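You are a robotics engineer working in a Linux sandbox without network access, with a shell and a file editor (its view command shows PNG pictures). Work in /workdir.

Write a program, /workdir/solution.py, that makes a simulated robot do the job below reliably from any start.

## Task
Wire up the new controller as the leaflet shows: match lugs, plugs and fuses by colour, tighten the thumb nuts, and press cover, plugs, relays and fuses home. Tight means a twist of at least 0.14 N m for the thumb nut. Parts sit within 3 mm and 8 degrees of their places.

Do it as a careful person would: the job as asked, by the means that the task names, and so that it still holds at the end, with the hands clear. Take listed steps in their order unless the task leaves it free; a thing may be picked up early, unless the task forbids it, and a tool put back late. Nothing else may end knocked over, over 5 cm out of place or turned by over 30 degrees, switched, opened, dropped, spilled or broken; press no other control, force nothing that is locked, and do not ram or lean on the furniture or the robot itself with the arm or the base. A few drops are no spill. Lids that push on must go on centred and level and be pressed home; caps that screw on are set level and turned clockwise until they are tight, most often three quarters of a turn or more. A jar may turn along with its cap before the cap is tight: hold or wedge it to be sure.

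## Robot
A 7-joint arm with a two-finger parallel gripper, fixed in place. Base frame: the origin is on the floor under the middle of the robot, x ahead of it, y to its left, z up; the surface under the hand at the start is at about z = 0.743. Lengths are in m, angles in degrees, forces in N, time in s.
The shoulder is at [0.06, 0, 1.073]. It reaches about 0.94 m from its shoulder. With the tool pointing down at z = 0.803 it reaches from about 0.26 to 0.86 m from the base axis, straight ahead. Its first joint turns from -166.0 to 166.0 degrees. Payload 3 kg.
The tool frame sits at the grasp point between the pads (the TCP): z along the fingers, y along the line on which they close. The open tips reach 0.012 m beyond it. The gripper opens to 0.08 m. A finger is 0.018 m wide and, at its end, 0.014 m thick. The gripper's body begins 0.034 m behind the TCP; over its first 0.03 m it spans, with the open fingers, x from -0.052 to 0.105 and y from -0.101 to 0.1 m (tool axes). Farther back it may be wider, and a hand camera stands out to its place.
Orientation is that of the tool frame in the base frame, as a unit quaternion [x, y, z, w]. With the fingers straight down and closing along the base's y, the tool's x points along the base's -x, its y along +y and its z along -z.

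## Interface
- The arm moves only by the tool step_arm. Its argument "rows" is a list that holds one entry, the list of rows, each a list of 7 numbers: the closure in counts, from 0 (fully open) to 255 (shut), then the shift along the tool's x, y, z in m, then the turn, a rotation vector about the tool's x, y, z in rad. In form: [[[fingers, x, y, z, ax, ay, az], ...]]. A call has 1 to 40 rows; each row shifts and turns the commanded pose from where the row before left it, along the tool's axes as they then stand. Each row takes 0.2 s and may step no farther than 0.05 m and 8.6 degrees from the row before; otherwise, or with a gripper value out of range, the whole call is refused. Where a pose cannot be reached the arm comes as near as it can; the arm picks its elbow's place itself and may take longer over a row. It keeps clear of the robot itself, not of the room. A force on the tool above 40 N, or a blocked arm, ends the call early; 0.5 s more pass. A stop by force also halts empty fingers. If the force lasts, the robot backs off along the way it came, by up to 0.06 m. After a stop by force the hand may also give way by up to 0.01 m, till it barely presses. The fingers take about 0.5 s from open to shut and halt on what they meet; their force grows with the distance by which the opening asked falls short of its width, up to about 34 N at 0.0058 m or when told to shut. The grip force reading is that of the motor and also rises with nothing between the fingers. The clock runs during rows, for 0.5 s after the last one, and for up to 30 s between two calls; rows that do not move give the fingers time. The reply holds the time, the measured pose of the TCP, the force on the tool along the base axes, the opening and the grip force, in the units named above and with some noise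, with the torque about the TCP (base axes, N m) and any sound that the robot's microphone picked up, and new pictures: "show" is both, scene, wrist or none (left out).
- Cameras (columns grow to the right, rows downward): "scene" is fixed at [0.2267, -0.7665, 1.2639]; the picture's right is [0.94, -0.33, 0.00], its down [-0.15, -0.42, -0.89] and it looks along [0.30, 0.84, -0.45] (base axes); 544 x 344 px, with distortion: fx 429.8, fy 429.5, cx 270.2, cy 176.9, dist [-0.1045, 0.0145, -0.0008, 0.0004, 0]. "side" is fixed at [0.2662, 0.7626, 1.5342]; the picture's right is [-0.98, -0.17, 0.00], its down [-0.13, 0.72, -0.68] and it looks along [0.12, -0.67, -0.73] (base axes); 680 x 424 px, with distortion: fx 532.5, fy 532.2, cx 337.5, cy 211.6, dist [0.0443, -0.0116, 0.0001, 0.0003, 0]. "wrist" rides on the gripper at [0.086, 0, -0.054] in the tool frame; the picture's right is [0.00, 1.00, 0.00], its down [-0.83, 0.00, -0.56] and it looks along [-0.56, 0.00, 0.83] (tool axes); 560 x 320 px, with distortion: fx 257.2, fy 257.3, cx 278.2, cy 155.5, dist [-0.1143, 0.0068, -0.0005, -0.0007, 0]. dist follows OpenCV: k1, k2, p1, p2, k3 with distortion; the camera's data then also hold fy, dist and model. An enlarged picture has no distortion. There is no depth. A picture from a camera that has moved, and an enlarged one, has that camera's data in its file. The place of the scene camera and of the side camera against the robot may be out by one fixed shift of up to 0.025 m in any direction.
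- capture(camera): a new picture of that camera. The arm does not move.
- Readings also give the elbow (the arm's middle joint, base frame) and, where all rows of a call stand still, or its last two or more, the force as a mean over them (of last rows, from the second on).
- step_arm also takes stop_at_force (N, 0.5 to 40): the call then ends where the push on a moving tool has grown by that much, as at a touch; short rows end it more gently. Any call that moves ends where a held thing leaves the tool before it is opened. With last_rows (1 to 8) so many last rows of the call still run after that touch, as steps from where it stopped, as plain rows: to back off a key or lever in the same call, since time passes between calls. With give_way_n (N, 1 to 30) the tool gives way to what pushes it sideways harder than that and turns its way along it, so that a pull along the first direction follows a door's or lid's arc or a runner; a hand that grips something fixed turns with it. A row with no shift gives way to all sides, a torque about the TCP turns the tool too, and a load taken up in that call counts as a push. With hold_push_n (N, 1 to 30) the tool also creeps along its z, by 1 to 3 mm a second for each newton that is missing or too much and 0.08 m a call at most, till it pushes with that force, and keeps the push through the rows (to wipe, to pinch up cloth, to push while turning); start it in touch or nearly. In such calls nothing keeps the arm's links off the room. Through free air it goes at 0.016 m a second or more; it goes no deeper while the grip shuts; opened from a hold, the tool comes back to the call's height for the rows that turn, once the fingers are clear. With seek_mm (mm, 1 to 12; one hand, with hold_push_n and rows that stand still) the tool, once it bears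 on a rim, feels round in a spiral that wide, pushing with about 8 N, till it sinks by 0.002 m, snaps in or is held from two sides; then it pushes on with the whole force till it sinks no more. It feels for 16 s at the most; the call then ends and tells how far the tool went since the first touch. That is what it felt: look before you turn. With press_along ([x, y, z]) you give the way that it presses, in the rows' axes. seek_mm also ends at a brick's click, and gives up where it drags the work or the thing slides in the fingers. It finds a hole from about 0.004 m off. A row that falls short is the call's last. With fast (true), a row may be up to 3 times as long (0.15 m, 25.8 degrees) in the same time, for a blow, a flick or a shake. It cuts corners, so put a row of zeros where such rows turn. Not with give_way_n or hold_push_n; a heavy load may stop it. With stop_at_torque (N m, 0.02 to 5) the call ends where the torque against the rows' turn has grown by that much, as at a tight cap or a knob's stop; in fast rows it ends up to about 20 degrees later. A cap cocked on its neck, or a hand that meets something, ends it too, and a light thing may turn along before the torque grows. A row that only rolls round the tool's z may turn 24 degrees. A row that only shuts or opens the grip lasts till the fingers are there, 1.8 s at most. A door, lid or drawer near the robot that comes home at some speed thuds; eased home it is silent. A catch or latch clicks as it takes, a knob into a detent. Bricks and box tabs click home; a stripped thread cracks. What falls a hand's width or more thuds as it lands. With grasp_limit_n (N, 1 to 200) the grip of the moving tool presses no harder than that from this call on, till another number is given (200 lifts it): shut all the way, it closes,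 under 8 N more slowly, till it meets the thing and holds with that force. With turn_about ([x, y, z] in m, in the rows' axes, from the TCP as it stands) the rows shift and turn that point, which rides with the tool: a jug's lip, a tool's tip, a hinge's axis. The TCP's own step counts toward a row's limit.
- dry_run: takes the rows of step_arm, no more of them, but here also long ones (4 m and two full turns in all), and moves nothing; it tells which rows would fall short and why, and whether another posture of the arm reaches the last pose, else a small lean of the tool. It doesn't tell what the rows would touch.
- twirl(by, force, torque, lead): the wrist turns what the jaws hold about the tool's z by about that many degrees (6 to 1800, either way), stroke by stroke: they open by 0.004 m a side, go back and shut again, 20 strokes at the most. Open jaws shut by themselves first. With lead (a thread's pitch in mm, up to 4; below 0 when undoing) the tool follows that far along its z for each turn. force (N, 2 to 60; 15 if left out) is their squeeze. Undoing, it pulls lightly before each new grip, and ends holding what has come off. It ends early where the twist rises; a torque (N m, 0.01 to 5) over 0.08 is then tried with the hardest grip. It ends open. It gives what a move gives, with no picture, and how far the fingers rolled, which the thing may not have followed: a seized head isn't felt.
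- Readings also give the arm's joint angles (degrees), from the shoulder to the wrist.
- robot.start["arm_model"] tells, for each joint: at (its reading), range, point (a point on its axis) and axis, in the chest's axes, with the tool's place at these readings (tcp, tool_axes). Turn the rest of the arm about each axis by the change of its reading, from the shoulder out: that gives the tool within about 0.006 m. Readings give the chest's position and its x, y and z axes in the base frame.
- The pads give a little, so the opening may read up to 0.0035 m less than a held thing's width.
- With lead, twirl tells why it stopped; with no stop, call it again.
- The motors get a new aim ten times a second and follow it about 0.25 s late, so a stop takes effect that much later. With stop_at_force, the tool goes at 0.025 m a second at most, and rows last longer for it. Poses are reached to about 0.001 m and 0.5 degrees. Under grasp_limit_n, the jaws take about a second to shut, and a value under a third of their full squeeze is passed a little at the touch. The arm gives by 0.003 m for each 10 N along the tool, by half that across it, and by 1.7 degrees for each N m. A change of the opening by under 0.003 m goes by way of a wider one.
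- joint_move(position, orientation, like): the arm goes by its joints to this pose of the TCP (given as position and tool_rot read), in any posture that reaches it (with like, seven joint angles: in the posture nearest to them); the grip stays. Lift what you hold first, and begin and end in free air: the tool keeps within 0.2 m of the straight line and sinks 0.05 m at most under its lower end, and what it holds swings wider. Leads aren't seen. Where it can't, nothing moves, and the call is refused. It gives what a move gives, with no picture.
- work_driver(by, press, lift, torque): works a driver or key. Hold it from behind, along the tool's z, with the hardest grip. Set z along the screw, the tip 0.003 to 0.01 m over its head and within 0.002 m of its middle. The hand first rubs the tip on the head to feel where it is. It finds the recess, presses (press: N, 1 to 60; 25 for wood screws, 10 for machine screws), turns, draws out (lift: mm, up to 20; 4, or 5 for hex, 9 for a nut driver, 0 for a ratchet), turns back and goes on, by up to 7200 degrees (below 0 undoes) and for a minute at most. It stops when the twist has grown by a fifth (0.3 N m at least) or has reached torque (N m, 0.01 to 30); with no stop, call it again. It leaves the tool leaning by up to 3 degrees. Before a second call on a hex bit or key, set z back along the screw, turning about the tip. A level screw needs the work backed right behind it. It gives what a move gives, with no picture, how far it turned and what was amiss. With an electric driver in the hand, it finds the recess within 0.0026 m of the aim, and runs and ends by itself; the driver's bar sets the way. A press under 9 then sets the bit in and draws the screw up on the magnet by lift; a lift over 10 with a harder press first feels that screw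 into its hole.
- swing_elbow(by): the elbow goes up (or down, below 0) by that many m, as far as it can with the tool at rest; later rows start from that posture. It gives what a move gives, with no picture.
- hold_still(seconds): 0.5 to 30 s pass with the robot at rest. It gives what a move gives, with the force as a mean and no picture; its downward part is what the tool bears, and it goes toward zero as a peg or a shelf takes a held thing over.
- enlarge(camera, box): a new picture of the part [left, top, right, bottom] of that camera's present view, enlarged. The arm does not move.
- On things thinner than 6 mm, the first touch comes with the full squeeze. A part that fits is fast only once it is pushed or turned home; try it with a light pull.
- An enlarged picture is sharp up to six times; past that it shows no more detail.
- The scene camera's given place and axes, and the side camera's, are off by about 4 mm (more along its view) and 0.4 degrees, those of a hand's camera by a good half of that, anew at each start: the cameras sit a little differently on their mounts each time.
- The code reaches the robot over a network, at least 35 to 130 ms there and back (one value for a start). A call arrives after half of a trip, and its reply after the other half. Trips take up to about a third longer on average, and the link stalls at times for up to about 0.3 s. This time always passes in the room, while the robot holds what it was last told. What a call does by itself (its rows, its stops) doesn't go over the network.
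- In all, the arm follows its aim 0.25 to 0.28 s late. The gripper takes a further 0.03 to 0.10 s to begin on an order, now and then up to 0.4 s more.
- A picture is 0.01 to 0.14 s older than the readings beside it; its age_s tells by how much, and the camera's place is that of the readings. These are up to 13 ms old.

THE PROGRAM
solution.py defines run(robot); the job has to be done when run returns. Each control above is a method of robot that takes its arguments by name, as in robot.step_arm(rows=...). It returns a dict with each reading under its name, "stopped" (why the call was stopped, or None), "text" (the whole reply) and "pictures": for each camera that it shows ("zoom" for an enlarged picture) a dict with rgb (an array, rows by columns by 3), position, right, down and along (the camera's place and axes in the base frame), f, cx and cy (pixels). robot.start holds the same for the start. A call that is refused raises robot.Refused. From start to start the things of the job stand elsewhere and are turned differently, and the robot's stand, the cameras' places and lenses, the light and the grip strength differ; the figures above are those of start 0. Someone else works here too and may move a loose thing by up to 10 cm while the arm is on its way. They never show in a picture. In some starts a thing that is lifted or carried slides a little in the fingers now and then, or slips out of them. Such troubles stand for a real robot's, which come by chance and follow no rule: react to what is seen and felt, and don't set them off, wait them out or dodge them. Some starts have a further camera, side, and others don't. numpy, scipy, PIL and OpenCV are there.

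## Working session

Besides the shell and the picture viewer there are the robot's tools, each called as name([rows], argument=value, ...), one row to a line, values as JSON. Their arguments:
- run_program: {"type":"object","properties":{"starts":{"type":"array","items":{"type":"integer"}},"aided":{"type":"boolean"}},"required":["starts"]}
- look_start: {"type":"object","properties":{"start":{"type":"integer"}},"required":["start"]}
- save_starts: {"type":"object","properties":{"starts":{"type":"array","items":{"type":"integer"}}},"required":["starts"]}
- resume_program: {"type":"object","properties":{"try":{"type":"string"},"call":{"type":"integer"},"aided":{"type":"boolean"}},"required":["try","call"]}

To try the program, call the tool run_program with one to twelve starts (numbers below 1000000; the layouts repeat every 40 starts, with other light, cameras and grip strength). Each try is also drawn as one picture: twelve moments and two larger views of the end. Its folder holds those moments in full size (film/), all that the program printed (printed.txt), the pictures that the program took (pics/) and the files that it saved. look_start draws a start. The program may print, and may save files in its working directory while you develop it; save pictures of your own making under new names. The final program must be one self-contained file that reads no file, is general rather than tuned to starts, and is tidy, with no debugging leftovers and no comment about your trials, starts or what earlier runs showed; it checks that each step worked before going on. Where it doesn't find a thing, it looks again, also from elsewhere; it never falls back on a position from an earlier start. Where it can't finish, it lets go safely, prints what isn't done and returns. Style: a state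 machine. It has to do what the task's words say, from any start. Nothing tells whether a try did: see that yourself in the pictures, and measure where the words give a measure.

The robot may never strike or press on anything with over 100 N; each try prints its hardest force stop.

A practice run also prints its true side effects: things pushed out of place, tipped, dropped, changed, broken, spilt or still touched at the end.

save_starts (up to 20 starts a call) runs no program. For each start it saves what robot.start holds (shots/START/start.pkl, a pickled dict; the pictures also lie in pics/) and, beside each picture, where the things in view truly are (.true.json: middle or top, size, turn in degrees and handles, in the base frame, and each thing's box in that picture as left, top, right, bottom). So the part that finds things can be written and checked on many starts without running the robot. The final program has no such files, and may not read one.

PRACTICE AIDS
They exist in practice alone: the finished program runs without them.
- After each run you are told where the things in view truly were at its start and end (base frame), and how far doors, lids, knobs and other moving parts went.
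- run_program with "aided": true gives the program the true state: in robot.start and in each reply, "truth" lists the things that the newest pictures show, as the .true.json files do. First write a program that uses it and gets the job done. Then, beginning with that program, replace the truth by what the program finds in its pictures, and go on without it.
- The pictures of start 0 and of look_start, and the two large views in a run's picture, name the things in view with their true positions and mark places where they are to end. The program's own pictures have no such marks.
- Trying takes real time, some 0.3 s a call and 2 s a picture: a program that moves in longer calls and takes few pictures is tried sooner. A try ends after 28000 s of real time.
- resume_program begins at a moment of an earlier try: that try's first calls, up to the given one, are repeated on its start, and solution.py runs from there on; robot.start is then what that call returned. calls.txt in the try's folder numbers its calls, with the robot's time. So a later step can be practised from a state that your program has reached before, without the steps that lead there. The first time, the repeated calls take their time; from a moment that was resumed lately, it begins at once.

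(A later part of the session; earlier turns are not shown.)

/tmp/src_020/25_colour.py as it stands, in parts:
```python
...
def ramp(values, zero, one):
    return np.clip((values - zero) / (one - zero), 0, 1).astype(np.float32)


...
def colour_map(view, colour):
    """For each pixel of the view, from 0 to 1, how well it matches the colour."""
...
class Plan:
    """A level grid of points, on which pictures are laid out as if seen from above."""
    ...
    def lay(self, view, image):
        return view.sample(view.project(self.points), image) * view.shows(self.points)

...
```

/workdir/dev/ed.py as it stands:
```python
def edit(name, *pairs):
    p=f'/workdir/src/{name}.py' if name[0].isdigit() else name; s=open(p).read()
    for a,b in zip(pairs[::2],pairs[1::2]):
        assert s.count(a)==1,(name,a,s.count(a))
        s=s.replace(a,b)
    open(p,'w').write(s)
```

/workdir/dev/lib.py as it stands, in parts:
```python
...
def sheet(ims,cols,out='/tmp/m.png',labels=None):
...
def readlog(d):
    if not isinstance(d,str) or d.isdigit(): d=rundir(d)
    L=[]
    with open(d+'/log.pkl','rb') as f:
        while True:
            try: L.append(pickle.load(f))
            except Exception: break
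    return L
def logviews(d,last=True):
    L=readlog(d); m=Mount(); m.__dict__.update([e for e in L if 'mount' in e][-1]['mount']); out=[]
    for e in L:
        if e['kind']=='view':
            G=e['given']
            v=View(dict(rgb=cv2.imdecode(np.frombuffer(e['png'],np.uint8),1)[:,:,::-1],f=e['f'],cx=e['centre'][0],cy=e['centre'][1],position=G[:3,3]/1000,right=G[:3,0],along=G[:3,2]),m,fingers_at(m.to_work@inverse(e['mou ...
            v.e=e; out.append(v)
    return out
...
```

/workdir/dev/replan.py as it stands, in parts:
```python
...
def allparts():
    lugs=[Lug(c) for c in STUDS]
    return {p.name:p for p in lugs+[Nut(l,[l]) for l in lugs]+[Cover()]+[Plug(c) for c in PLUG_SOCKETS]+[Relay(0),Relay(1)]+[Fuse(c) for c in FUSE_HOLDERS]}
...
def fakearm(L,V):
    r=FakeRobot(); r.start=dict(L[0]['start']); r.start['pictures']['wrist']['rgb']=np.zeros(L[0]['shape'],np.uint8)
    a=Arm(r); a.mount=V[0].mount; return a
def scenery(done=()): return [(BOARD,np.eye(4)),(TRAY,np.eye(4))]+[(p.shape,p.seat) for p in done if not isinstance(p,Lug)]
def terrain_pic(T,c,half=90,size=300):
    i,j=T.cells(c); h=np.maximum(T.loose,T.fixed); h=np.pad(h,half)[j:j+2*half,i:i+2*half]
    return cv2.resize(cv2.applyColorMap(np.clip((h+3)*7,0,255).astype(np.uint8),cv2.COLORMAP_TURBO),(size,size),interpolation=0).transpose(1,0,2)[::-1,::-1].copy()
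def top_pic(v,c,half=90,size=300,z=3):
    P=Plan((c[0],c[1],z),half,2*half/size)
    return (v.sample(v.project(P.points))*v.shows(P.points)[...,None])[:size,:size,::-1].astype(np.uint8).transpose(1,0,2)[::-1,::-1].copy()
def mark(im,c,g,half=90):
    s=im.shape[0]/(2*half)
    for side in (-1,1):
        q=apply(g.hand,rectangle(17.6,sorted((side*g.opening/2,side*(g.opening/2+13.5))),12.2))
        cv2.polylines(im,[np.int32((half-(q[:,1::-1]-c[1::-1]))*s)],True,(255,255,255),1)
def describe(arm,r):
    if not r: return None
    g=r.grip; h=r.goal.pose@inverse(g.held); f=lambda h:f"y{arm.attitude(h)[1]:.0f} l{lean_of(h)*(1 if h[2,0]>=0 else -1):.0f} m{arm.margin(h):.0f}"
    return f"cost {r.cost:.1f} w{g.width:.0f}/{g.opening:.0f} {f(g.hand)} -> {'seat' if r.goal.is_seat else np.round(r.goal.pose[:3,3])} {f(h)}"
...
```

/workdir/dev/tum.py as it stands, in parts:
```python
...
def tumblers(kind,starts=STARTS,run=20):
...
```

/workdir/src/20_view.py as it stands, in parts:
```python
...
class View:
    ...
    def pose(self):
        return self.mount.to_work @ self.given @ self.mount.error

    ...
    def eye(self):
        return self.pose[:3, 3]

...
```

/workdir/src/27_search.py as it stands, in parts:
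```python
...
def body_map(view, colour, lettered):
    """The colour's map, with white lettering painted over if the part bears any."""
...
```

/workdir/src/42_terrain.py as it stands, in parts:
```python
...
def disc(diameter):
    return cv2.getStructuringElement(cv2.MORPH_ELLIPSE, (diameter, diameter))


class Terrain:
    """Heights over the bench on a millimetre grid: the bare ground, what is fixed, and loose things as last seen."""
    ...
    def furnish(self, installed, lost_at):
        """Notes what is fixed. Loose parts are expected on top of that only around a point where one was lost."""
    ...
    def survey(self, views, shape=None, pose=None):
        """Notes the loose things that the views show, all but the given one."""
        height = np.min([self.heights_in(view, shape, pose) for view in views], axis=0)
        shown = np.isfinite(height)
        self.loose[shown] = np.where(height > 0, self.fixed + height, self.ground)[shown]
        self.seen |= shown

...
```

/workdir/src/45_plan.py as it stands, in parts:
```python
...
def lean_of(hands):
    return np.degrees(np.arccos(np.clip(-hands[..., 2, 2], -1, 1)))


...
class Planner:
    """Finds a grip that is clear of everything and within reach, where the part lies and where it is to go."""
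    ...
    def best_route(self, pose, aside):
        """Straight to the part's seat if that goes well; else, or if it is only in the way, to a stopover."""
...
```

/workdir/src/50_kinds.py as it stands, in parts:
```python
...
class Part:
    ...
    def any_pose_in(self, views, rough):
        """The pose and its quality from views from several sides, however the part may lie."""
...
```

View /tmp/m.png

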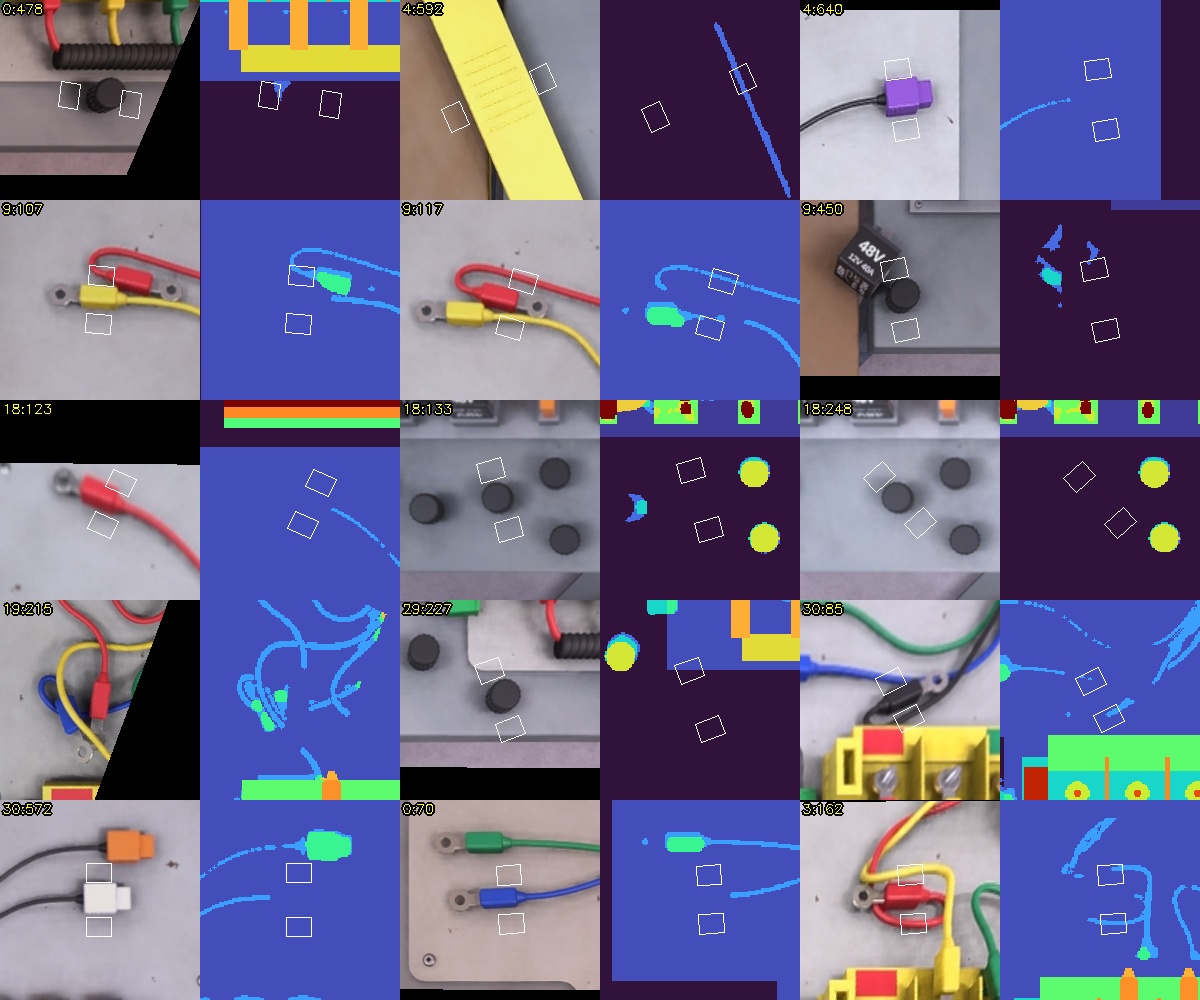

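```bash
cd /workdir/dev && cat > t_ter.py <<'EOF'
from replan import *
ims=[]
for a in sys.argv[2:]:
    s,n=map(int,a.split(':')); d=f'/workdir/runs/{int(sys.argv[1]):03d}_start{s}'; L=readlog(d); V=logviews(d)
    st=[e for e in L if e['kind']=='state' and e['state']=='plan' and e['n']<=n][-1]; P=allparts(); part=P[st['part']]; pose=st['partpose']
    W=[v for v in V if v.e['n']<=st['n']]; wide=[v for v in W if v.e['where'].startswith('look_around')][-1]; c=pose[:3,3]
    for v in (wide,W[-1]):
        T=Terrain(); T.survey([v],part.shape,pose); Pl=Plan((c[0],c[1],3),70,0.7)
        ims+=[top_pic(v,c,70,200),(255*Pl.lay(v,body_map(v,'black',True)))[:200,:200].astype(np.uint8).T[::-1,::-1].copy(),terrain_pic(T,c,70,200)]
sheet(ims,6)
EOF
python t_ter.py 20 9:450 18:133 16:143
```

```text
(no output)
```

View /tmp/m.png

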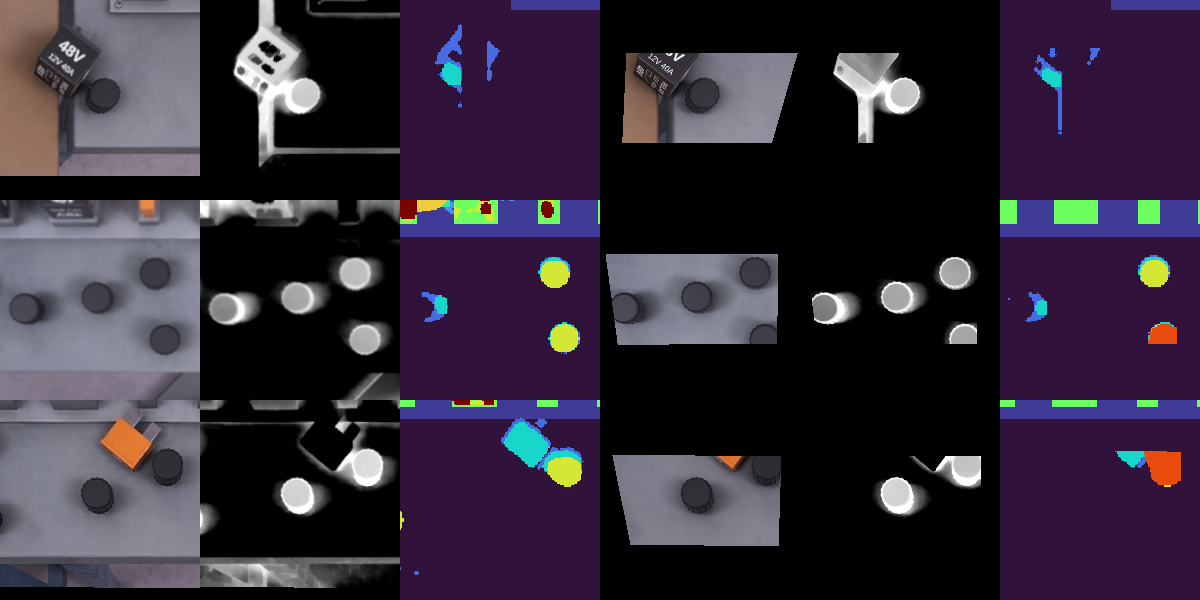

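```bash
cd /workdir/dev && python - <<'EOF'
from ed import edit
edit('42_terrain','''        black = body_map(view, "black", True) * others
''','''        black = black_things(view) * others
''','(30, 22, 60)','(30, 25, 60)',
'''class Terrain:''','''def black_things(view):
    """The black map, with the lettering and the sheen inside of black outlines filled in."""
    def closed(image, millimetres):
        return cv2.morphologyEx(image, cv2.MORPH_CLOSE, np.ones([int(millimetres * view.f / view.eye[2]) | 1] * 2))

    black, white = colour_map(view, "black"), colour_map(view, "white")
    return np.maximum(black, np.minimum(closed(black, 18), 1.7 * closed(np.maximum(black, white), 2.5)))


class Terrain:''')
edit('45_plan','''        for rolls in ([None], [-14, 14]):
''','''        for rolls, bold in (([None], False), ([-14, 14], False), ([None, -14, 14], True)):
            if bold:
                if routes or not self.part.setbacks:
                    break
                self.near = cv2.dilate(self.terrain.fixed, disc(3))
''','''to a stopover."""''','''to a stopover.

        As a last resort the fingers may feel their way down among the loose things.
        """''',
'''((np.abs(local[..., 0]) < 8.8) & (np.abs(local[..., 2] - 3) < 9.2))''','''(ramp(np.abs(local[..., 0]), 10.3, 7.3) * ramp(np.abs(local[..., 2] - 3), 10.2, 8.2))''',
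'0.04 * lean_of(hands[index])','2 * lean_of(hands[index]) / most_lean')
EOF
python t_ter.py 20 9:450 18:133 16:143 30:85; cp /tmp/m.png /tmp/m1.png
cat > t_tum4.py <<'EOF'
from tum import *
import time
ims=[];lab=[]
for k,(s,name,rough,wide,vs) in enumerate(tumblers('')):
    if k in (4,8,13,16,20,22,24,27,28,31,33,35,36,39): continue
    P=allparts(); part=P[name]; t=time.time(); done=list(P.values())[:14 if 'relay' in name else 16+('orange' in name)]
    for v in vs: v.screens+=scenery()
    q2=part.any_pose_in(vs[:2],rough)[1]; pose,q=part.any_pose_in(vs,rough); o=''
    if q>0.5:
        L=readlog(f'/tmp/tum_20_{s}'); arm=fakearm(L,vs); T=Terrain(); T.furnish(done,None); T.survey([wide,*vs],part.shape,pose)
        far=(T.x>80)&(np.hypot(T.x-pose[0,3],T.y-pose[1,3])>45); T.loose[far]=T.ground[far]; T.seen[far]=True
        r=Planner(arm,T,part).best_route(pose,False); o=describe(arm,r)
        c=pose[:3,3]; tp=terrain_pic(T,c,60,150); p=top_pic(wide,c,60,150)
        if r: mark(tp,c,r[1],60); mark(p,c,r[1],60)
        if pose[2,2]<0.9: ims.append(np.hstack([p,tp])); lab.append(k)
    print(k,s,name[:5],f'{q2:.2f} {q:.2f}',o,round(time.time()-t))
sheet(ims,4,labels=lab)
sheet([cv2.imread('/tmp/m1.png'),cv2.imread('/tmp/m.png')],1)
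EOF
python t_tum4.py
```

```text
0 0 relay 0.85 0.77 cost 0.9 w28/37 y180 l-0 m50 -> seat y180 l-0 m8 4
1 0 relay 0.90 0.96 cost 0.9 w28/37 y88 l-0 m44 -> seat y180 l-0 m8 4
2 0 green 0.32 0.40  0
3 0 orang 0.82 0.80 cost 6.6 w29/38 y-97 l12 m9 -> seat y180 l-45 m18 3
5 3 relay 0.71 0.69 cost 12.8 w30/39 y194 l-43 m32 -> [131. 196.  25.] y-60 l50 m37 5
6 3 green 0.84 0.74 cost 1.1 w8/17 y0 l-1 m51 -> seat y-90 l-0 m58 3
7 3 orang 0.72 0.65 cost 14.1 w29/38 y78 l9 m49 -> [148. 144.   4.] y120 l-0 m55 3
9 4 relay 0.87 0.85 cost 10.7 w30/39 y129 l-1 m53 -> [133. 196.  14.] y-60 l-0 m39 5
10 4 green 0.81 0.80 None 3
11 4 orang 0.84 0.80 cost 14.1 w29/38 y-77 l-6 m9 -> [132. 197.   4.] y-60 l-0 m39 3
12 9 relay 0.66 0.80 cost 1.0 w28/37 y0 l2 m50 -> seat y0 l-0 m47 4
14 9 green 0.80 0.81 None 3
15 9 orang 0.76 0.74 cost 10.2 w29/38 y74 l52 m49 -> seat y180 l-45 m10 3
17 16 relay 0.35 0.60 cost 4.2 w30/39 y220 l-40 m20 -> seat y-90 l50 m48 4
18 16 green 0.79 0.82 cost 19.6 w34/43 y-87 l-2 m27 -> [130. 199.   4.] y210 l-0 m8 4
19 16 orang 0.74 0.79 None 3
21 18 relay 0.00 0.00  0
23 18 orang 0.80 0.79 cost 1.1 w8/17 y1 l0 m31 -> seat y-90 l-0 m49 3
25 19 relay 0.83 0.81 cost 12.3 w28/37 y16 l50 m31 -> [142. 195.  25.] y210 l-40 m26 5
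26 19 green 0.87 0.84 cost 13.9 w29/38 y-70 l2 m27 -> [127. 197.   4.] y-60 l0 m34 3
29 22 relay 0.85 0.87 cost 4.2 w30/39 y200 l-40 m35 -> seat y-90 l50 m40 4
30 22 green 0.84 0.80 cost 19.6 w34/43 y-5 l-2 m50 -> [143. 194.   4.] y210 l-0 m17 3
32 29 relay 0.66 0.82 cost 32.3 w28/37 y119 l-40 m23 -> [120. 190.  15.] y-60 l50 m32 5
34 29 green 0.81 0.75 cost 14.5 w29/38 y90 l2 m38 -> [120. 190.   4.] y-60 l-5 m27 3
37 30 relay 0.80 0.77 cost 4.2 w30/39 y200 l-40 m32 -> seat y-90 l50 m48 4
38 30 green 0.73 0.71 cost 19.7 w34/43 y96 l-2 m37 -> [139. 204.   4.] y210 l-0 m8 3
```

View /tmp/m.png

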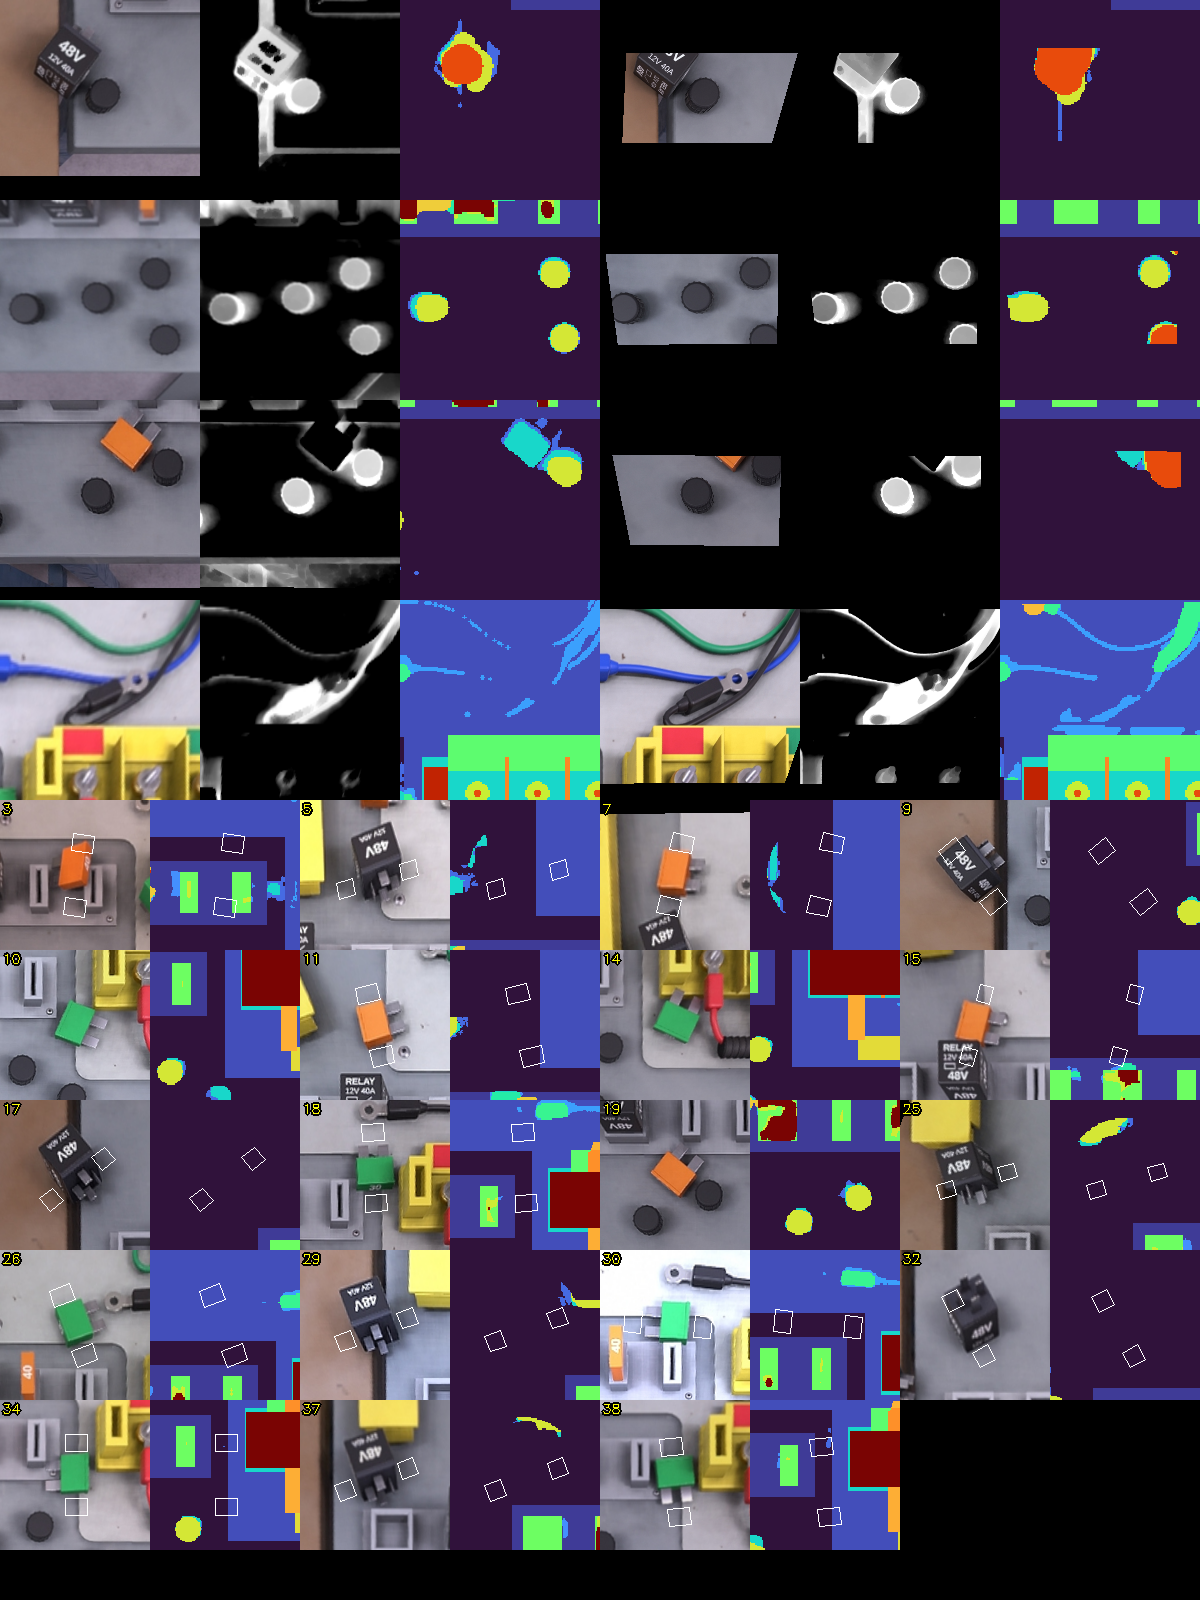

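```bash
cd /workdir && wc -l src/*.py dev/*.py && cat src/00_head.py src/10_geom.py src/15_model.py
```

```text
    15 src/00_head.py
   190 src/10_geom.py
    81 src/15_model.py
    34 src/16_parts.py
   161 src/20_view.py
    79 src/25_colour.py
   122 src/27_search.py
   263 src/30_arm.py
    78 src/40_site.py
   127 src/42_terrain.py
   119 src/45_plan.py
   419 src/50_kinds.py
   292 src/60_job.py
    10 dev/boot.py
     6 dev/build.py
     6 dev/ed.py
    43 dev/exlib.py
    11 dev/jt.py
    50 dev/lib.py
    33 dev/m_board.py
    22 dev/m_board2.py
    42 dev/m_board3.py
    52 dev/m_dims.py
    30 dev/m_par.py
    22 dev/m_parts.py
    32 dev/measure.py
    16 dev/mont.py
    39 dev/replan.py
    12 dev/resume.py
     9 dev/seq.py
     5 dev/show.py
    10 dev/stats.py
    15 dev/t_find.py
    13 dev/t_leaf.py
    15 dev/t_lugs40.py
    21 dev/t_off.py
     8 dev/t_post.py
    11 dev/t_spot.py
    10 dev/t_ter.py
    11 dev/t_tum1.py
    18 dev/t_tum2.py
    15 dev/t_tum3.py
    18 dev/t_tum4.py
    35 dev/t_wire.py
    78 dev/tracer.py
    25 dev/tri.py
    23 dev/tum.py
  2746 total
"""Wires up the controller: lugs, thumb nuts, cover, plugs, relays and fuses.

Lengths are in millimetres and angles in degrees; metres appear only where the
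robot is called. Poses are 4 x 4 matrices. The board frame has its origin on the
board under the middle stud, x towards the controller and y towards the red stud.
"""
import collections
import contextlib
import itertools

import cv2
import numpy as np
from scipy.ndimage import percentile_filter
from scipy.spatial import ConvexHull
from scipy.spatial.transform import Rotation
# --------------------------------------------------------------------------- poses

X, Y, Z = np.eye(3)


def unit(v):
    v = np.asarray(v, float)
    return v / (np.linalg.norm(v, axis=-1, keepdims=True) + 1e-12)


def norm(v):
    return float(np.linalg.norm(v))


def shift(*offset):
    pose = np.eye(4)
    pose[:3, 3] = np.ravel(offset)
    return pose


def turn(axis, degrees):
    pose = np.eye(4)
    pose[:3, :3] = Rotation.from_rotvec(np.radians(degrees) * np.asarray(axis, float)).as_matrix()
    return pose


def twist(v):
    """The pose for a shift v[:3] and a rotation vector v[3:]."""
    return shift(v[:3]) @ turn(v[3:], 1.0)


def untwist(pose):
    return np.r_[pose[:3, 3], Rotation.from_matrix(pose[:3, :3]).as_rotvec(degrees=True)]


def inverse(pose):
    out = np.eye(4)
    out[:3, :3] = pose[:3, :3].T
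    out[:3, 3] = -pose[:3, :3].T @ pose[:3, 3]
    return out


def apply(pose, points):
    return np.asarray(points, float) @ pose[:3, :3].T + pose[:3, 3]


def placed(pose, position):
    out = pose.copy()
    out[:3, 3] = position
    return out


def frame(position, x_axis, z_axis):
    z_axis = unit(z_axis)
    y_axis = unit(np.cross(z_axis, x_axis))
    pose = shift(position)
    pose[:3, :3] = np.column_stack([np.cross(y_axis, z_axis), y_axis, z_axis])
    return pose


def blend(a, b, share):
    rotation = untwist(inverse(a) @ b)[3:]
    return placed(a @ turn(rotation, share), a[:3, 3] + share * (b[:3, 3] - a[:3, 3]))


def gap(a, b):
    """Distance and angle between two poses."""
    v = untwist(inverse(a) @ b)
    return norm(v[:3]), norm(v[3:])


def heading(v):
    return float(np.degrees(np.arctan2(v[1], v[0])))


def wrap(degrees):
    return (degrees + 180.0) % 360.0 - 180.0


def angle_between(a, b):
    return float(np.degrees(np.arccos(np.clip(unit(a) @ unit(b), -1, 1))))


# --------------------------------------------------------------------------- shapes

class Solid:
    """A convex body. Its edges count in a picture where they are sharp or form its outline."""

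    def __init__(self, corners, traced=True):
        hull = ConvexHull(np.asarray(corners, float))
        self.corners = hull.points[hull.vertices]
        self.planes = np.unique(np.round(hull.equations, 5), axis=0)
        self.edges = []
        for face, others in enumerate(hull.neighbors if traced else []):
            for k, other in enumerate(others):
                n1, n2 = hull.equations[face, :3], hull.equations[other, :3]
                if other > face and n1 @ n2 < 0.9999:
                    self.edges.append((*hull.points[np.delete(hull.simplices[face], k)], n1, n2))

    def depth(self, points):
        """About how far outside the points lie; below zero they are inside."""
        return (points @ self.planes[:, :3].T + self.planes[:, 3]).max(axis=1)

    def hides(self, points, eye, grow=-0.05):
        near = points @ self.planes[:, :3].T + self.planes[:, 3] - grow
        rate = (eye - points) @ self.planes[:, :3].T
        cross = -near / np.where(np.abs(rate) < 1e-9, 1e-9, rate)
        enter = np.where(rate < -1e-9, cross, 0.0).max(axis=1)
        leave = np.where(rate < -1e-9, 1.0, cross).min(axis=1)
        return np.maximum(enter, 0.0) < np.minimum(leave, 1.0)


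def span(extent):
    return (-extent / 2, extent / 2) if np.isscalar(extent) else extent


def box(x, y, z, bevel=0.0, at=(0, 0, 0), traced=True):
    """A box from three extents, each a centred length or a pair of limits."""
    limits = np.array([span(x), span(y), span(z)], float) + [bevel, -bevel]
    signs = np.array(list(itertools.product((-1, 1), repeat=3)))
    corners = np.array(list(itertools.product(*limits)))
    if bevel:
        fan = unit([v for v in itertools.product((0, 1), repeat=3) if any(v)])
        corners = (corners[:, None] + bevel * signs[:, None] * fan).reshape(-1, 3)
    return Solid(corners + at, traced)


def circle(radius, z, count=24):
    angles = np.arange(count) * 2 * np.pi / count
    return np.column_stack([radius * np.cos(angles), radius * np.sin(angles), np.full(count, float(z))])


def rectangle(x, y, z):
    (x0, x1), (y0, y1) = span(x), span(y)
    return np.array([(x0, y0, z), (x1, y0, z), (x1, y1, z), (x0, y1, z)], float)


def cylinder(radius, z, at=(0, 0, 0), traced=True):
    return Solid(np.vstack([circle(radius, h, 24 if traced else 10) for h in z]) + at, traced)


class Shape:
    """Solids, with outlines drawn on their upper faces, as points along all their edges."""

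    def __init__(self, solids, outlines=(), spacing=1.2):
        self.solids = list(solids)
        self.corners = np.vstack([s.corners for s in self.solids])
        edges = [(*e, e[2] @ e[3] < 0.5, k) for k, s in enumerate(self.solids) for e in s.edges]
        for loop in outlines:
            edges += [(a, b, Z, Z, True, -1) for a, b in zip(loop, np.roll(loop, 1, axis=0))]
        rows = []
        for a, b, n1, n2, sharp, owner in edges:
            count = int(norm(b - a) / spacing + 0.4)
            rows += [np.r_[a + (b - a) * (i + 0.5) / count, unit(b - a), n1, n2, sharp, owner]
                     for i in range(count)]
        table = np.array(rows).reshape(-1, 14)
        self.points, self.tangents, self.n1, self.n2 = (table[:, i:i + 3] for i in (0, 3, 6, 9))
        self.sharp, self.owner = table[:, 12] > 0, table[:, 13].astype(int)

    def hides(self, points, eye, grow=-0.05):
        hidden = np.zeros(len(points), bool)
        for solid in self.solids:
            hidden |= solid.hides(points, eye, grow)
        return hidden

    def depth(self, points):
        return np.min([s.depth(points) for s in self.solids], axis=0)

    def visible(self, view, pose, screens=()):
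        """Indices of the edge points that the view shows."""
        eye = apply(inverse(pose), view.eye)
        sight = unit(eye - self.points)
        f1, f2 = (sight * self.n1).sum(axis=1), (sight * self.n2).sum(axis=1)
        shown = ((f1 > 0) != (f2 > 0)) | (self.sharp & (np.minimum(f1, f2) > 0.08))
        index = np.flatnonzero(shown & view.shows(apply(pose, self.points), 3))
        index = index[~self.hides(self.points[index], eye)]
        for shape, place in [*screens, *view.screens]:
            local = inverse(place)
            index = index[~shape.hides(apply(local @ pose, self.points[index]), apply(local, view.eye), 0.3)]
        return index


class Face:
    """A flat face, with lines of white lettering given as (from, to, half the length, share of white)."""

    def __init__(self, middle, up, size, lines=()):
        self.place = frame(middle, np.cross(up, middle), middle)
        u, v = np.meshgrid(*[np.arange(1.0 - extent / 2, extent / 2 - 0.75, 0.5) for extent in size])
        self.points = apply(self.place, np.dstack([u, v, 0 * u]))
        self.white = sum((share * ((v > low) & (v < high) & (np.abs(u) < half)) for low, high, half, share in lines), 0 * u)
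# --------------------------------------------------------------------------- the board and the hand

SURFACE_HEIGHT = 743.0
TABLE = -3.0
BENCH_FRONT = -125.0
BENCH_SEAM = 370.0
STUDS = {"black": -84.0, "blue": -42.0, "green": 0.0, "yellow": 42.0, "red": 84.0}
PLUG_SOCKETS = {"white": -148.0, "orange": -186.0, "purple": -224.0}
RELAY_SOCKETS = [(-40.0, -158.0, 22.0), (-40.0, -215.0, 22.0)]
FUSE_HOLDERS = {"green": (10.0, -270.0, 18.0), "orange": (-40.0, -270.0, 18.0)}
RELAY_NESTS = [(-5.0, 263.0, 13.0), (-5.0, 320.0, 13.0)]
FUSE_NESTS = [(-5.0, 170.0, 13.0), (-5.0, 212.0, 13.0)]
OUTLET = np.array([178.0, -20.0, 3.0])
STUD_TOP = 27.0
RING_SEAT = 17.3

BOARD = Shape(
    [box(35.8, 15.9, (8, 30), at=(0, y, 0)) for y in (-113, 113)]
    + [box((39.1, 57), 22.9, (6.7, 24), at=(0, y, 0)) for y in PLUG_SOCKETS.values()]
    + [box(34, 32, (-22, 0), at=p) for p in RELAY_SOCKETS]
    + [box(13.7, 31.7, (-18, 0), at=p) for p in FUSE_HOLDERS.values()]
    + [box(50, 244, (0, 8), traced=False), box((16, 40), 208, (0, 12.5), traced=False),
       box((-74, -56), (-131, 82), (0, 19), traced=False),
       box((178, 350), (-63, 23), (0, 40), traced=False)]
    + [box(50, 2.2, (8, 24), at=(0, y, 0), traced=False) for y in (-63, -21, 21, 63)]
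    + [box((-58, -14), 12, (10, 22), at=(0, y, 0), traced=False) for y in STUDS.values()]
    + [cylinder(8, (8, RING_SEAT), at=(0, y, 0), traced=False) for y in STUDS.values()]
    + [cylinder(2.5, (8, STUD_TOP), at=(0, y, 0), traced=False) for y in STUDS.values()]
    + [box((24, 39), 8, (0, 19), at=(0, y, 0), traced=False) for y in PLUG_SOCKETS.values()]
    + [box((39, 56), 22, (0, 6.7), at=(0, y, 0), traced=False) for y in PLUG_SOCKETS.values()],
    [rectangle(18, 27.9, 12.65) + (29, y, 0) for c, y in STUDS.items() if c != "yellow"]
    + [rectangle(24, 40, 0.1) + (x, y, 0) for x, y, _ in FUSE_HOLDERS.values()],
    spacing=2.0)

PLATE = Shape([box((-80, 355), (-300, 135), (TABLE, 0), traced=False), box((40, 355), (135, 250), (TABLE, 0), traced=False)])
LEAFLET = Shape([box((362 + 0.6 * z, 520), 450, (0, z), traced=False) for z in range(12, 260, 12)])
TRAY = Shape([box((-30, 20), (150, 344), (TABLE, -1), traced=False)]
             + [box(32, 14, (-14, 0), at=p, traced=False) for p in FUSE_NESTS]
             + [box(32, 30, (-14, 0), at=p, traced=False) for p in RELAY_NESTS])

# Coloured spots by which the board is first made out: colour, x, y, weight.
LANDMARKS = (
    [("blue", x + dx, y + dy, 1) for x, y, _ in RELAY_SOCKETS for dx in (-8, 8) for dy in (-8, 8)]
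    + [("yellow", x, y, 1) for x in (-15, 15) for y in (-113, -63, -21, 21, 63, 113)]
    + [(c, x, y, 1) for c, y in STUDS.items() if c != "black" for x in (-28, 29)]
    + [(c, x, y, 1) for c, y in PLUG_SOCKETS.items() if c != "white" for x in (44, 52)]
    + [("grey", x, y, 1) for x in (-105, 85) for y in (-240, -160, -80, 0)])

DOWN = turn(Y, 180)
CAMERA = shift(85.55, 0, -54.1) @ turn(Y, -34.23) @ turn(Z, 90)


def finger_shape(side):
    def section(z, half_width, inner, outer):
        return [(x, side * y, z) for x in (-half_width, half_width) for y in (inner, outer)]

    return Shape([Solid(section(12.2, 8.8, 0, 13.5) + section(-6.3, 8.8, 0, 14.5)),
                  Solid(section(-6.3, 8.8, 7, 14.5) + section(-36, 10.5, 12, 26.5), traced=False)])


FINGERS = {side: finger_shape(side) for side in (-1, 1)}


def fingers_at(pose, opening):
    return [(shape, pose @ shift(0, side * opening / 2, 0)) for side, shape in FINGERS.items()]


def grid(xs, ys, zs):
    return np.array(list(itertools.product(xs, ys, zs)), float)


# Points on the underside of the hand, and for each the finger (-1, 1) or the body (0) that it belongs to.
FINGER_POINTS = np.vstack([grid(np.linspace(-8.8, 8.8, 5), np.linspace(0, 13.5, 4), [12.2])] + [
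    grid((-half, 0, half), (inner, (inner + outer) / 2, outer), [z])
    for z, half, inner, outer in ((3, 8.8, 0, 14), (-6, 8.8, 0, 14.5), (-16, 9.4, 9, 18.5), (-26, 10, 10, 22.5))])
BODY_POINTS = np.vstack(
    [grid(xs, np.linspace(-101, 101, 23), [z]) for xs, z in (((-18, 0, 18), -35), ((-25, 25), -68), ((-32, 32), -100))]
    + [grid([x], np.linspace(-24, 24, 5), [z]) for x, z in ((-35, -34), (-52.5, -45.6), (-48, -75))]
    + [grid([x], (-14, 0, 14), [z]) for x, z in ((105, -60), (94, -46), (78, -48), (60, -72))])
HAND_POINTS = np.vstack([FINGER_POINTS, FINGER_POINTS * (1, -1, 1), BODY_POINTS])
HAND_SIDES = np.repeat([1, -1, 0], [len(FINGER_POINTS), len(FINGER_POINTS), len(BODY_POINTS)])
```

```bash
cd /workdir && cat src/16_parts.py src/20_view.py
```

```text
# --------------------------------------------------------------------------- the shapes of the loose parts

def strain_relief(x):
    return Solid(apply(shift(x, 0, 0) @ turn(Y, -90), np.vstack([circle(3.6, 0, 8), circle(2.5, 6, 8)])), traced=False)


# Lug: origin in the middle of the sleeve, x towards the ring.
RING = np.array([27.0, 0.0, 0.0])
SHANK = Shape([box(25.8, 11.3, 10.8, bevel=1.9), box((13, 21), 7.8, 2), strain_relief(-13)], spacing=0.9)
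LUG = Shape([*SHANK.solids, cylinder(7.6, (-0.3, 1.0), at=RING)], [circle(3.45, 1.0) + RING], spacing=0.9)

# Plug: origin in the middle of the body, x towards the nose.
PLUG = Shape([box(22, 20, 12.6, bevel=1.0), box((9, 21), 15.3, 8.3, bevel=1.0), strain_relief(-11)], spacing=0.9)

# Thumb nut: origin in the middle of its foot.
NUT = Shape([cylinder(10.1, (6.2, 19.5)), cylinder(6.0, (0, 6.5))], spacing=0.9)

# Cover: origin in the middle of its top, x along it.
COVER = Shape([box(242, 44, (-2.5, 0), bevel=0.8), box(202, 42, (-17, -2.5), traced=False)]
              + [box(16, 36, (-17, -2.5), at=(x, 0, 0), traced=False) for x in (-113, 113)]
              + [box(5, 22, (-24, -17), at=(x, 0, 0), traced=False) for x in (-113, 113)], spacing=2.5)

# Relay: origin in the middle of the case, pins down, x towards the pin that stands crosswise.
RELAY = Shape([box(30.4, 28.2, (-11.6, 14.6), bevel=0.5), box(30.2, 28.0, (-14.2, -11.6)),
               box(0.8, 6.3, (-24.8, -14), at=(8.6, 0, 0))]
              + [box(6.3, 0.8, (-24.8, -14), at=p) for p in ((-8.6, 0, 0), (0, 8.6, 0), (0, -8.6, 0))])
RELAY_FACES = [Face(14.6 * Z, X, (28, 28), [(7.5, 12.2, 10, 0.5), (1.2, 5, 10, 0.25), (-5.3, -1.2, 9, 0.2), (-12.4, -6.9, 7, 0.55)]),
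               Face(-14.2 * Z, X, (28, 28))] + [Face(middle, Z, (28, 28), [(6, 10.2, 9.5, 0.2), (-6.4, 0.9, 8.6, 0.45)])
                                                for middle in (15.2 * X, -15.2 * X, 14.1 * Y, -14.1 * Y)]

# Fuse: origin in the middle of the body, blades down, x along its width.
FUSE = Shape([box(28.8, 7.9, (-11, 9.3), bevel=0.8), box(29.4, 8.7, (9.3, 11), bevel=0.5)]
             + [box(8, 0.8, (-23, -11), at=(x, 0, 0)) for x in (-8, 8)], spacing=0.9)
FUSE_FACES = [Face(11 * Z, Y, (28, 8), [(-3, 3, 4.7, 0.55)]), Face(-11 * Z, Y, (28, 8))]
# --------------------------------------------------------------------------- pictures

class Mount:
    """How a camera really sits, compared with the place that the robot gives for it."""

    def __init__(self):
        self.error = np.eye(4)
        self.scale = 1.0
        self.to_work = np.eye(4)
        self.cast = np.ones(3, np.float32)


class View:
    """A picture without distortion, with its camera."""

    def __init__(self, picture, mount, screens=()):
        self.f = float(picture["f"])
        self.centre = np.array([picture["cx"], picture["cy"]], float)
        rgb = np.ascontiguousarray(picture["rgb"])
        if picture.get("dist") is not None:
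            wanted = np.array([[self.f, 0, self.centre[0]], [0, self.f, self.centre[1]], [0, 0, 1]])
            given = wanted.copy()
            given[1, 1] = picture.get("fy", self.f)
            rgb = cv2.undistort(rgb, given, np.asarray(picture["dist"], float), None, wanted)
        self.rgb = rgb.astype(np.float32)
        self.size = np.array(rgb.shape[1::-1])
        self.given = frame(1000 * np.asarray(picture["position"]), picture["right"], picture["along"])
        self.mount = mount
        self.screens = list(screens)
        self.hand = None
        self.maps = {}

    @property
    def pose(self):
        return self.mount.to_work @ self.given @ self.mount.error

    @property
    def eye(self):
        return self.pose[:3, 3]

    def project(self, points):
        local = apply(inverse(self.pose), points)
        return self.f * self.mount.scale * local[..., :2] / np.maximum(local[..., 2:], 1.0) + self.centre

    def shows(self, points, margin=0):
        pixels = self.project(points)
        return ((pixels >= margin) & (pixels <= self.size - 1 - margin)).all(axis=-1)

    def rays(self, pixels):
        flat = (np.asarray(pixels, float) - self.centre) / (self.f * self.mount.scale)
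        return unit(np.concatenate([flat, np.ones_like(flat[..., :1])], axis=-1) @ self.pose[:3, :3].T)

    def at_height(self, pixels, z):
        rays = self.rays(pixels)
        return self.eye + rays * (z - self.eye[2]) / rays[..., 2:]

    def pixels_per_mm(self, point):
        return self.f / norm(self.eye - point)

    def sample(self, pixels, image=None):
        pixels = np.asarray(pixels, np.float32)
        return cv2.remap(self.rgb if image is None else image, pixels[..., 0], pixels[..., 1],
                         cv2.INTER_LINEAR, borderMode=cv2.BORDER_REPLICATE)


class EdgeMatch:
    """The picture's edges that lie nearest to those of a shape, within a reach in pixels."""

    def __init__(self, view, shape, pose, reach, screens=()):
        self.view = view
        self.index = shape.visible(view, pose, screens)
        self.points = shape.points[self.index]
        pixels = view.project(apply(pose, self.points))
        along = unit(view.project(apply(pose, self.points + 0.1 * shape.tangents[self.index])) - pixels)
        self.normals = along[:, ::-1] * (1, -1)
        self.found, self.weight = pixels, np.zeros(len(pixels))
        if not len(pixels):
            return
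        step = max(0.5, reach / 16)
        offsets = np.arange(-reach - 3 * step, reach + 3.5 * step, step)
        line = pixels[:, None] + offsets[:, None] * self.normals[:, None]
        profile = np.sqrt(np.mean([view.sample(line + s * along[:, None]) for s in (-2, -1, 0, 1, 2)], axis=0) + 8)
        slope = np.linalg.norm(profile[:, 4:] + profile[:, 3:-1] - profile[:, 1:-3] - profile[:, :-4], axis=2)
        offsets = offsets[3:-3]
        left, middle, right = slope[:, :-2], slope[:, 1:-1], slope[:, 2:]
        score = np.sqrt(middle) * (middle >= left) * (middle > right) * np.exp(-0.8 * (offsets / reach) ** 2)
        best = (np.arange(len(pixels)), score.argmax(axis=1))
        bend = np.maximum(2 * middle[best] - left[best] - right[best], 1e-6)
        offset = offsets[best[1]] + step * np.clip(0.5 * (right[best] - left[best]) / bend, -0.5, 0.5)
        self.found = pixels + offset[:, None] * self.normals
        self.weight = np.clip((middle[best] - 0.5) / 2.0, 0, 1) * (score[best] > 0)

    def errors(self, pose):
        return ((self.view.project(apply(pose, self.points)) - self.found) * self.normals).sum(axis=1)


def robust_step(errors, count, weight, spread, prior=None):
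    """Least squares with outliers over `count` small changes. prior(change) gives further, plain errors."""
    def linear(function):
        base = function(np.zeros(count))
        return base, np.column_stack([(function(0.01 * e) - base) / 0.01 for e in np.eye(count)])

    base, slope = linear(errors)
    held, held_slope = linear(prior or (lambda change: 0.01 * change))
    change = np.zeros(count)
    for width in (4, 2.5, 1.5, 1, 1):
        w = weight / (1 + ((base + slope @ change) / (width * spread)) ** 2) ** 2 / (4 * spread ** 2)
        change = -np.linalg.solve((slope.T * w) @ slope + held_slope.T @ held_slope + 1e-6 * np.eye(count),
                                  (slope.T * w) @ base + held_slope.T @ held)
    return change


def agreement(matches, pose, within):
    """The share of the edge points at which the pictures have an edge within so many millimetres."""
    good = [(np.abs(m.errors(pose)) < max(1.0, within * m.view.pixels_per_mm(pose[:3, 3]))) & (m.weight > 0.15)
            for m in matches]
    return float(np.mean(np.concatenate(good))) if sum(map(len, good)) >= 15 else 0.0


FAR_REACHES = (3.0, 2.0, 1.4, 0.9, 0.6)


def fit(shape, guess, views, slack, reaches=(2.0, 1.4, 0.9, 0.6, 0.45), pivot=None, screens=()):
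    """Moves the shape from the guess until its edges lie on those of the views. Gives pose and agreement.

    slack: how far the guess may be off, along and about the axes of the pivot, or those of the board.
    """
    pivot = shift(guess[:3, 3]) if pivot is None else pivot
    offset, matches = np.zeros(6), []

    def moved(change):
        return pivot @ twist(offset + change) @ inverse(pivot) @ guess

    for reach in reaches:
        pose = moved(0)
        pixels = [max(2.0, reach * view.pixels_per_mm(pose[:3, 3])) for view in views]
        matches = [EdgeMatch(view, shape, pose, r, screens) for view, r in zip(views, pixels)]
        offset = offset + robust_step(lambda c: np.concatenate([m.errors(moved(c)) for m in matches]), 6,
                                      np.concatenate([m.weight for m in matches]), max(pixels) / 4,
                                      lambda c: (offset + c) / slack)
    return moved(0), agreement(matches, moved(0), 0.25)


def likeliest(shape, poses, view, screens=()):
    """Of some poses close to each other, the one in which most of the shape's edges meet an edge of the view."""
    poses = np.asarray(poses)
    index = shape.visible(view, poses[len(poses) // 2], screens)
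    if len(index) < 10:
        return poses[len(poses) // 2]
    pixels, ahead = (view.project(points @ poses[:, :3, :3].transpose(0, 2, 1) + poses[:, None, :3, 3])
                     for points in (shape.points[index], shape.points[index] + 0.1 * shape.tangents[index]))
    normals = unit(ahead - pixels)[..., ::-1] * (1, -1)
    image = np.sqrt(cv2.GaussianBlur(view.rgb, (0, 0), 1.0) + 8)
    inner, outer = (view.sample(pixels + side * normals, image) for side in (-1.5, 1.5))
    return poses[np.minimum(np.linalg.norm(inner - outer, axis=2), 2.0).mean(axis=1).argmax()]


def slides(view, reach):
    """Shifts across the view, by up to `reach` either way."""
    steps = np.linspace(-reach, reach, 31)
    return np.array([shift(view.pose[:3, :3] @ step) for step in grid(steps, steps, [0])])
```

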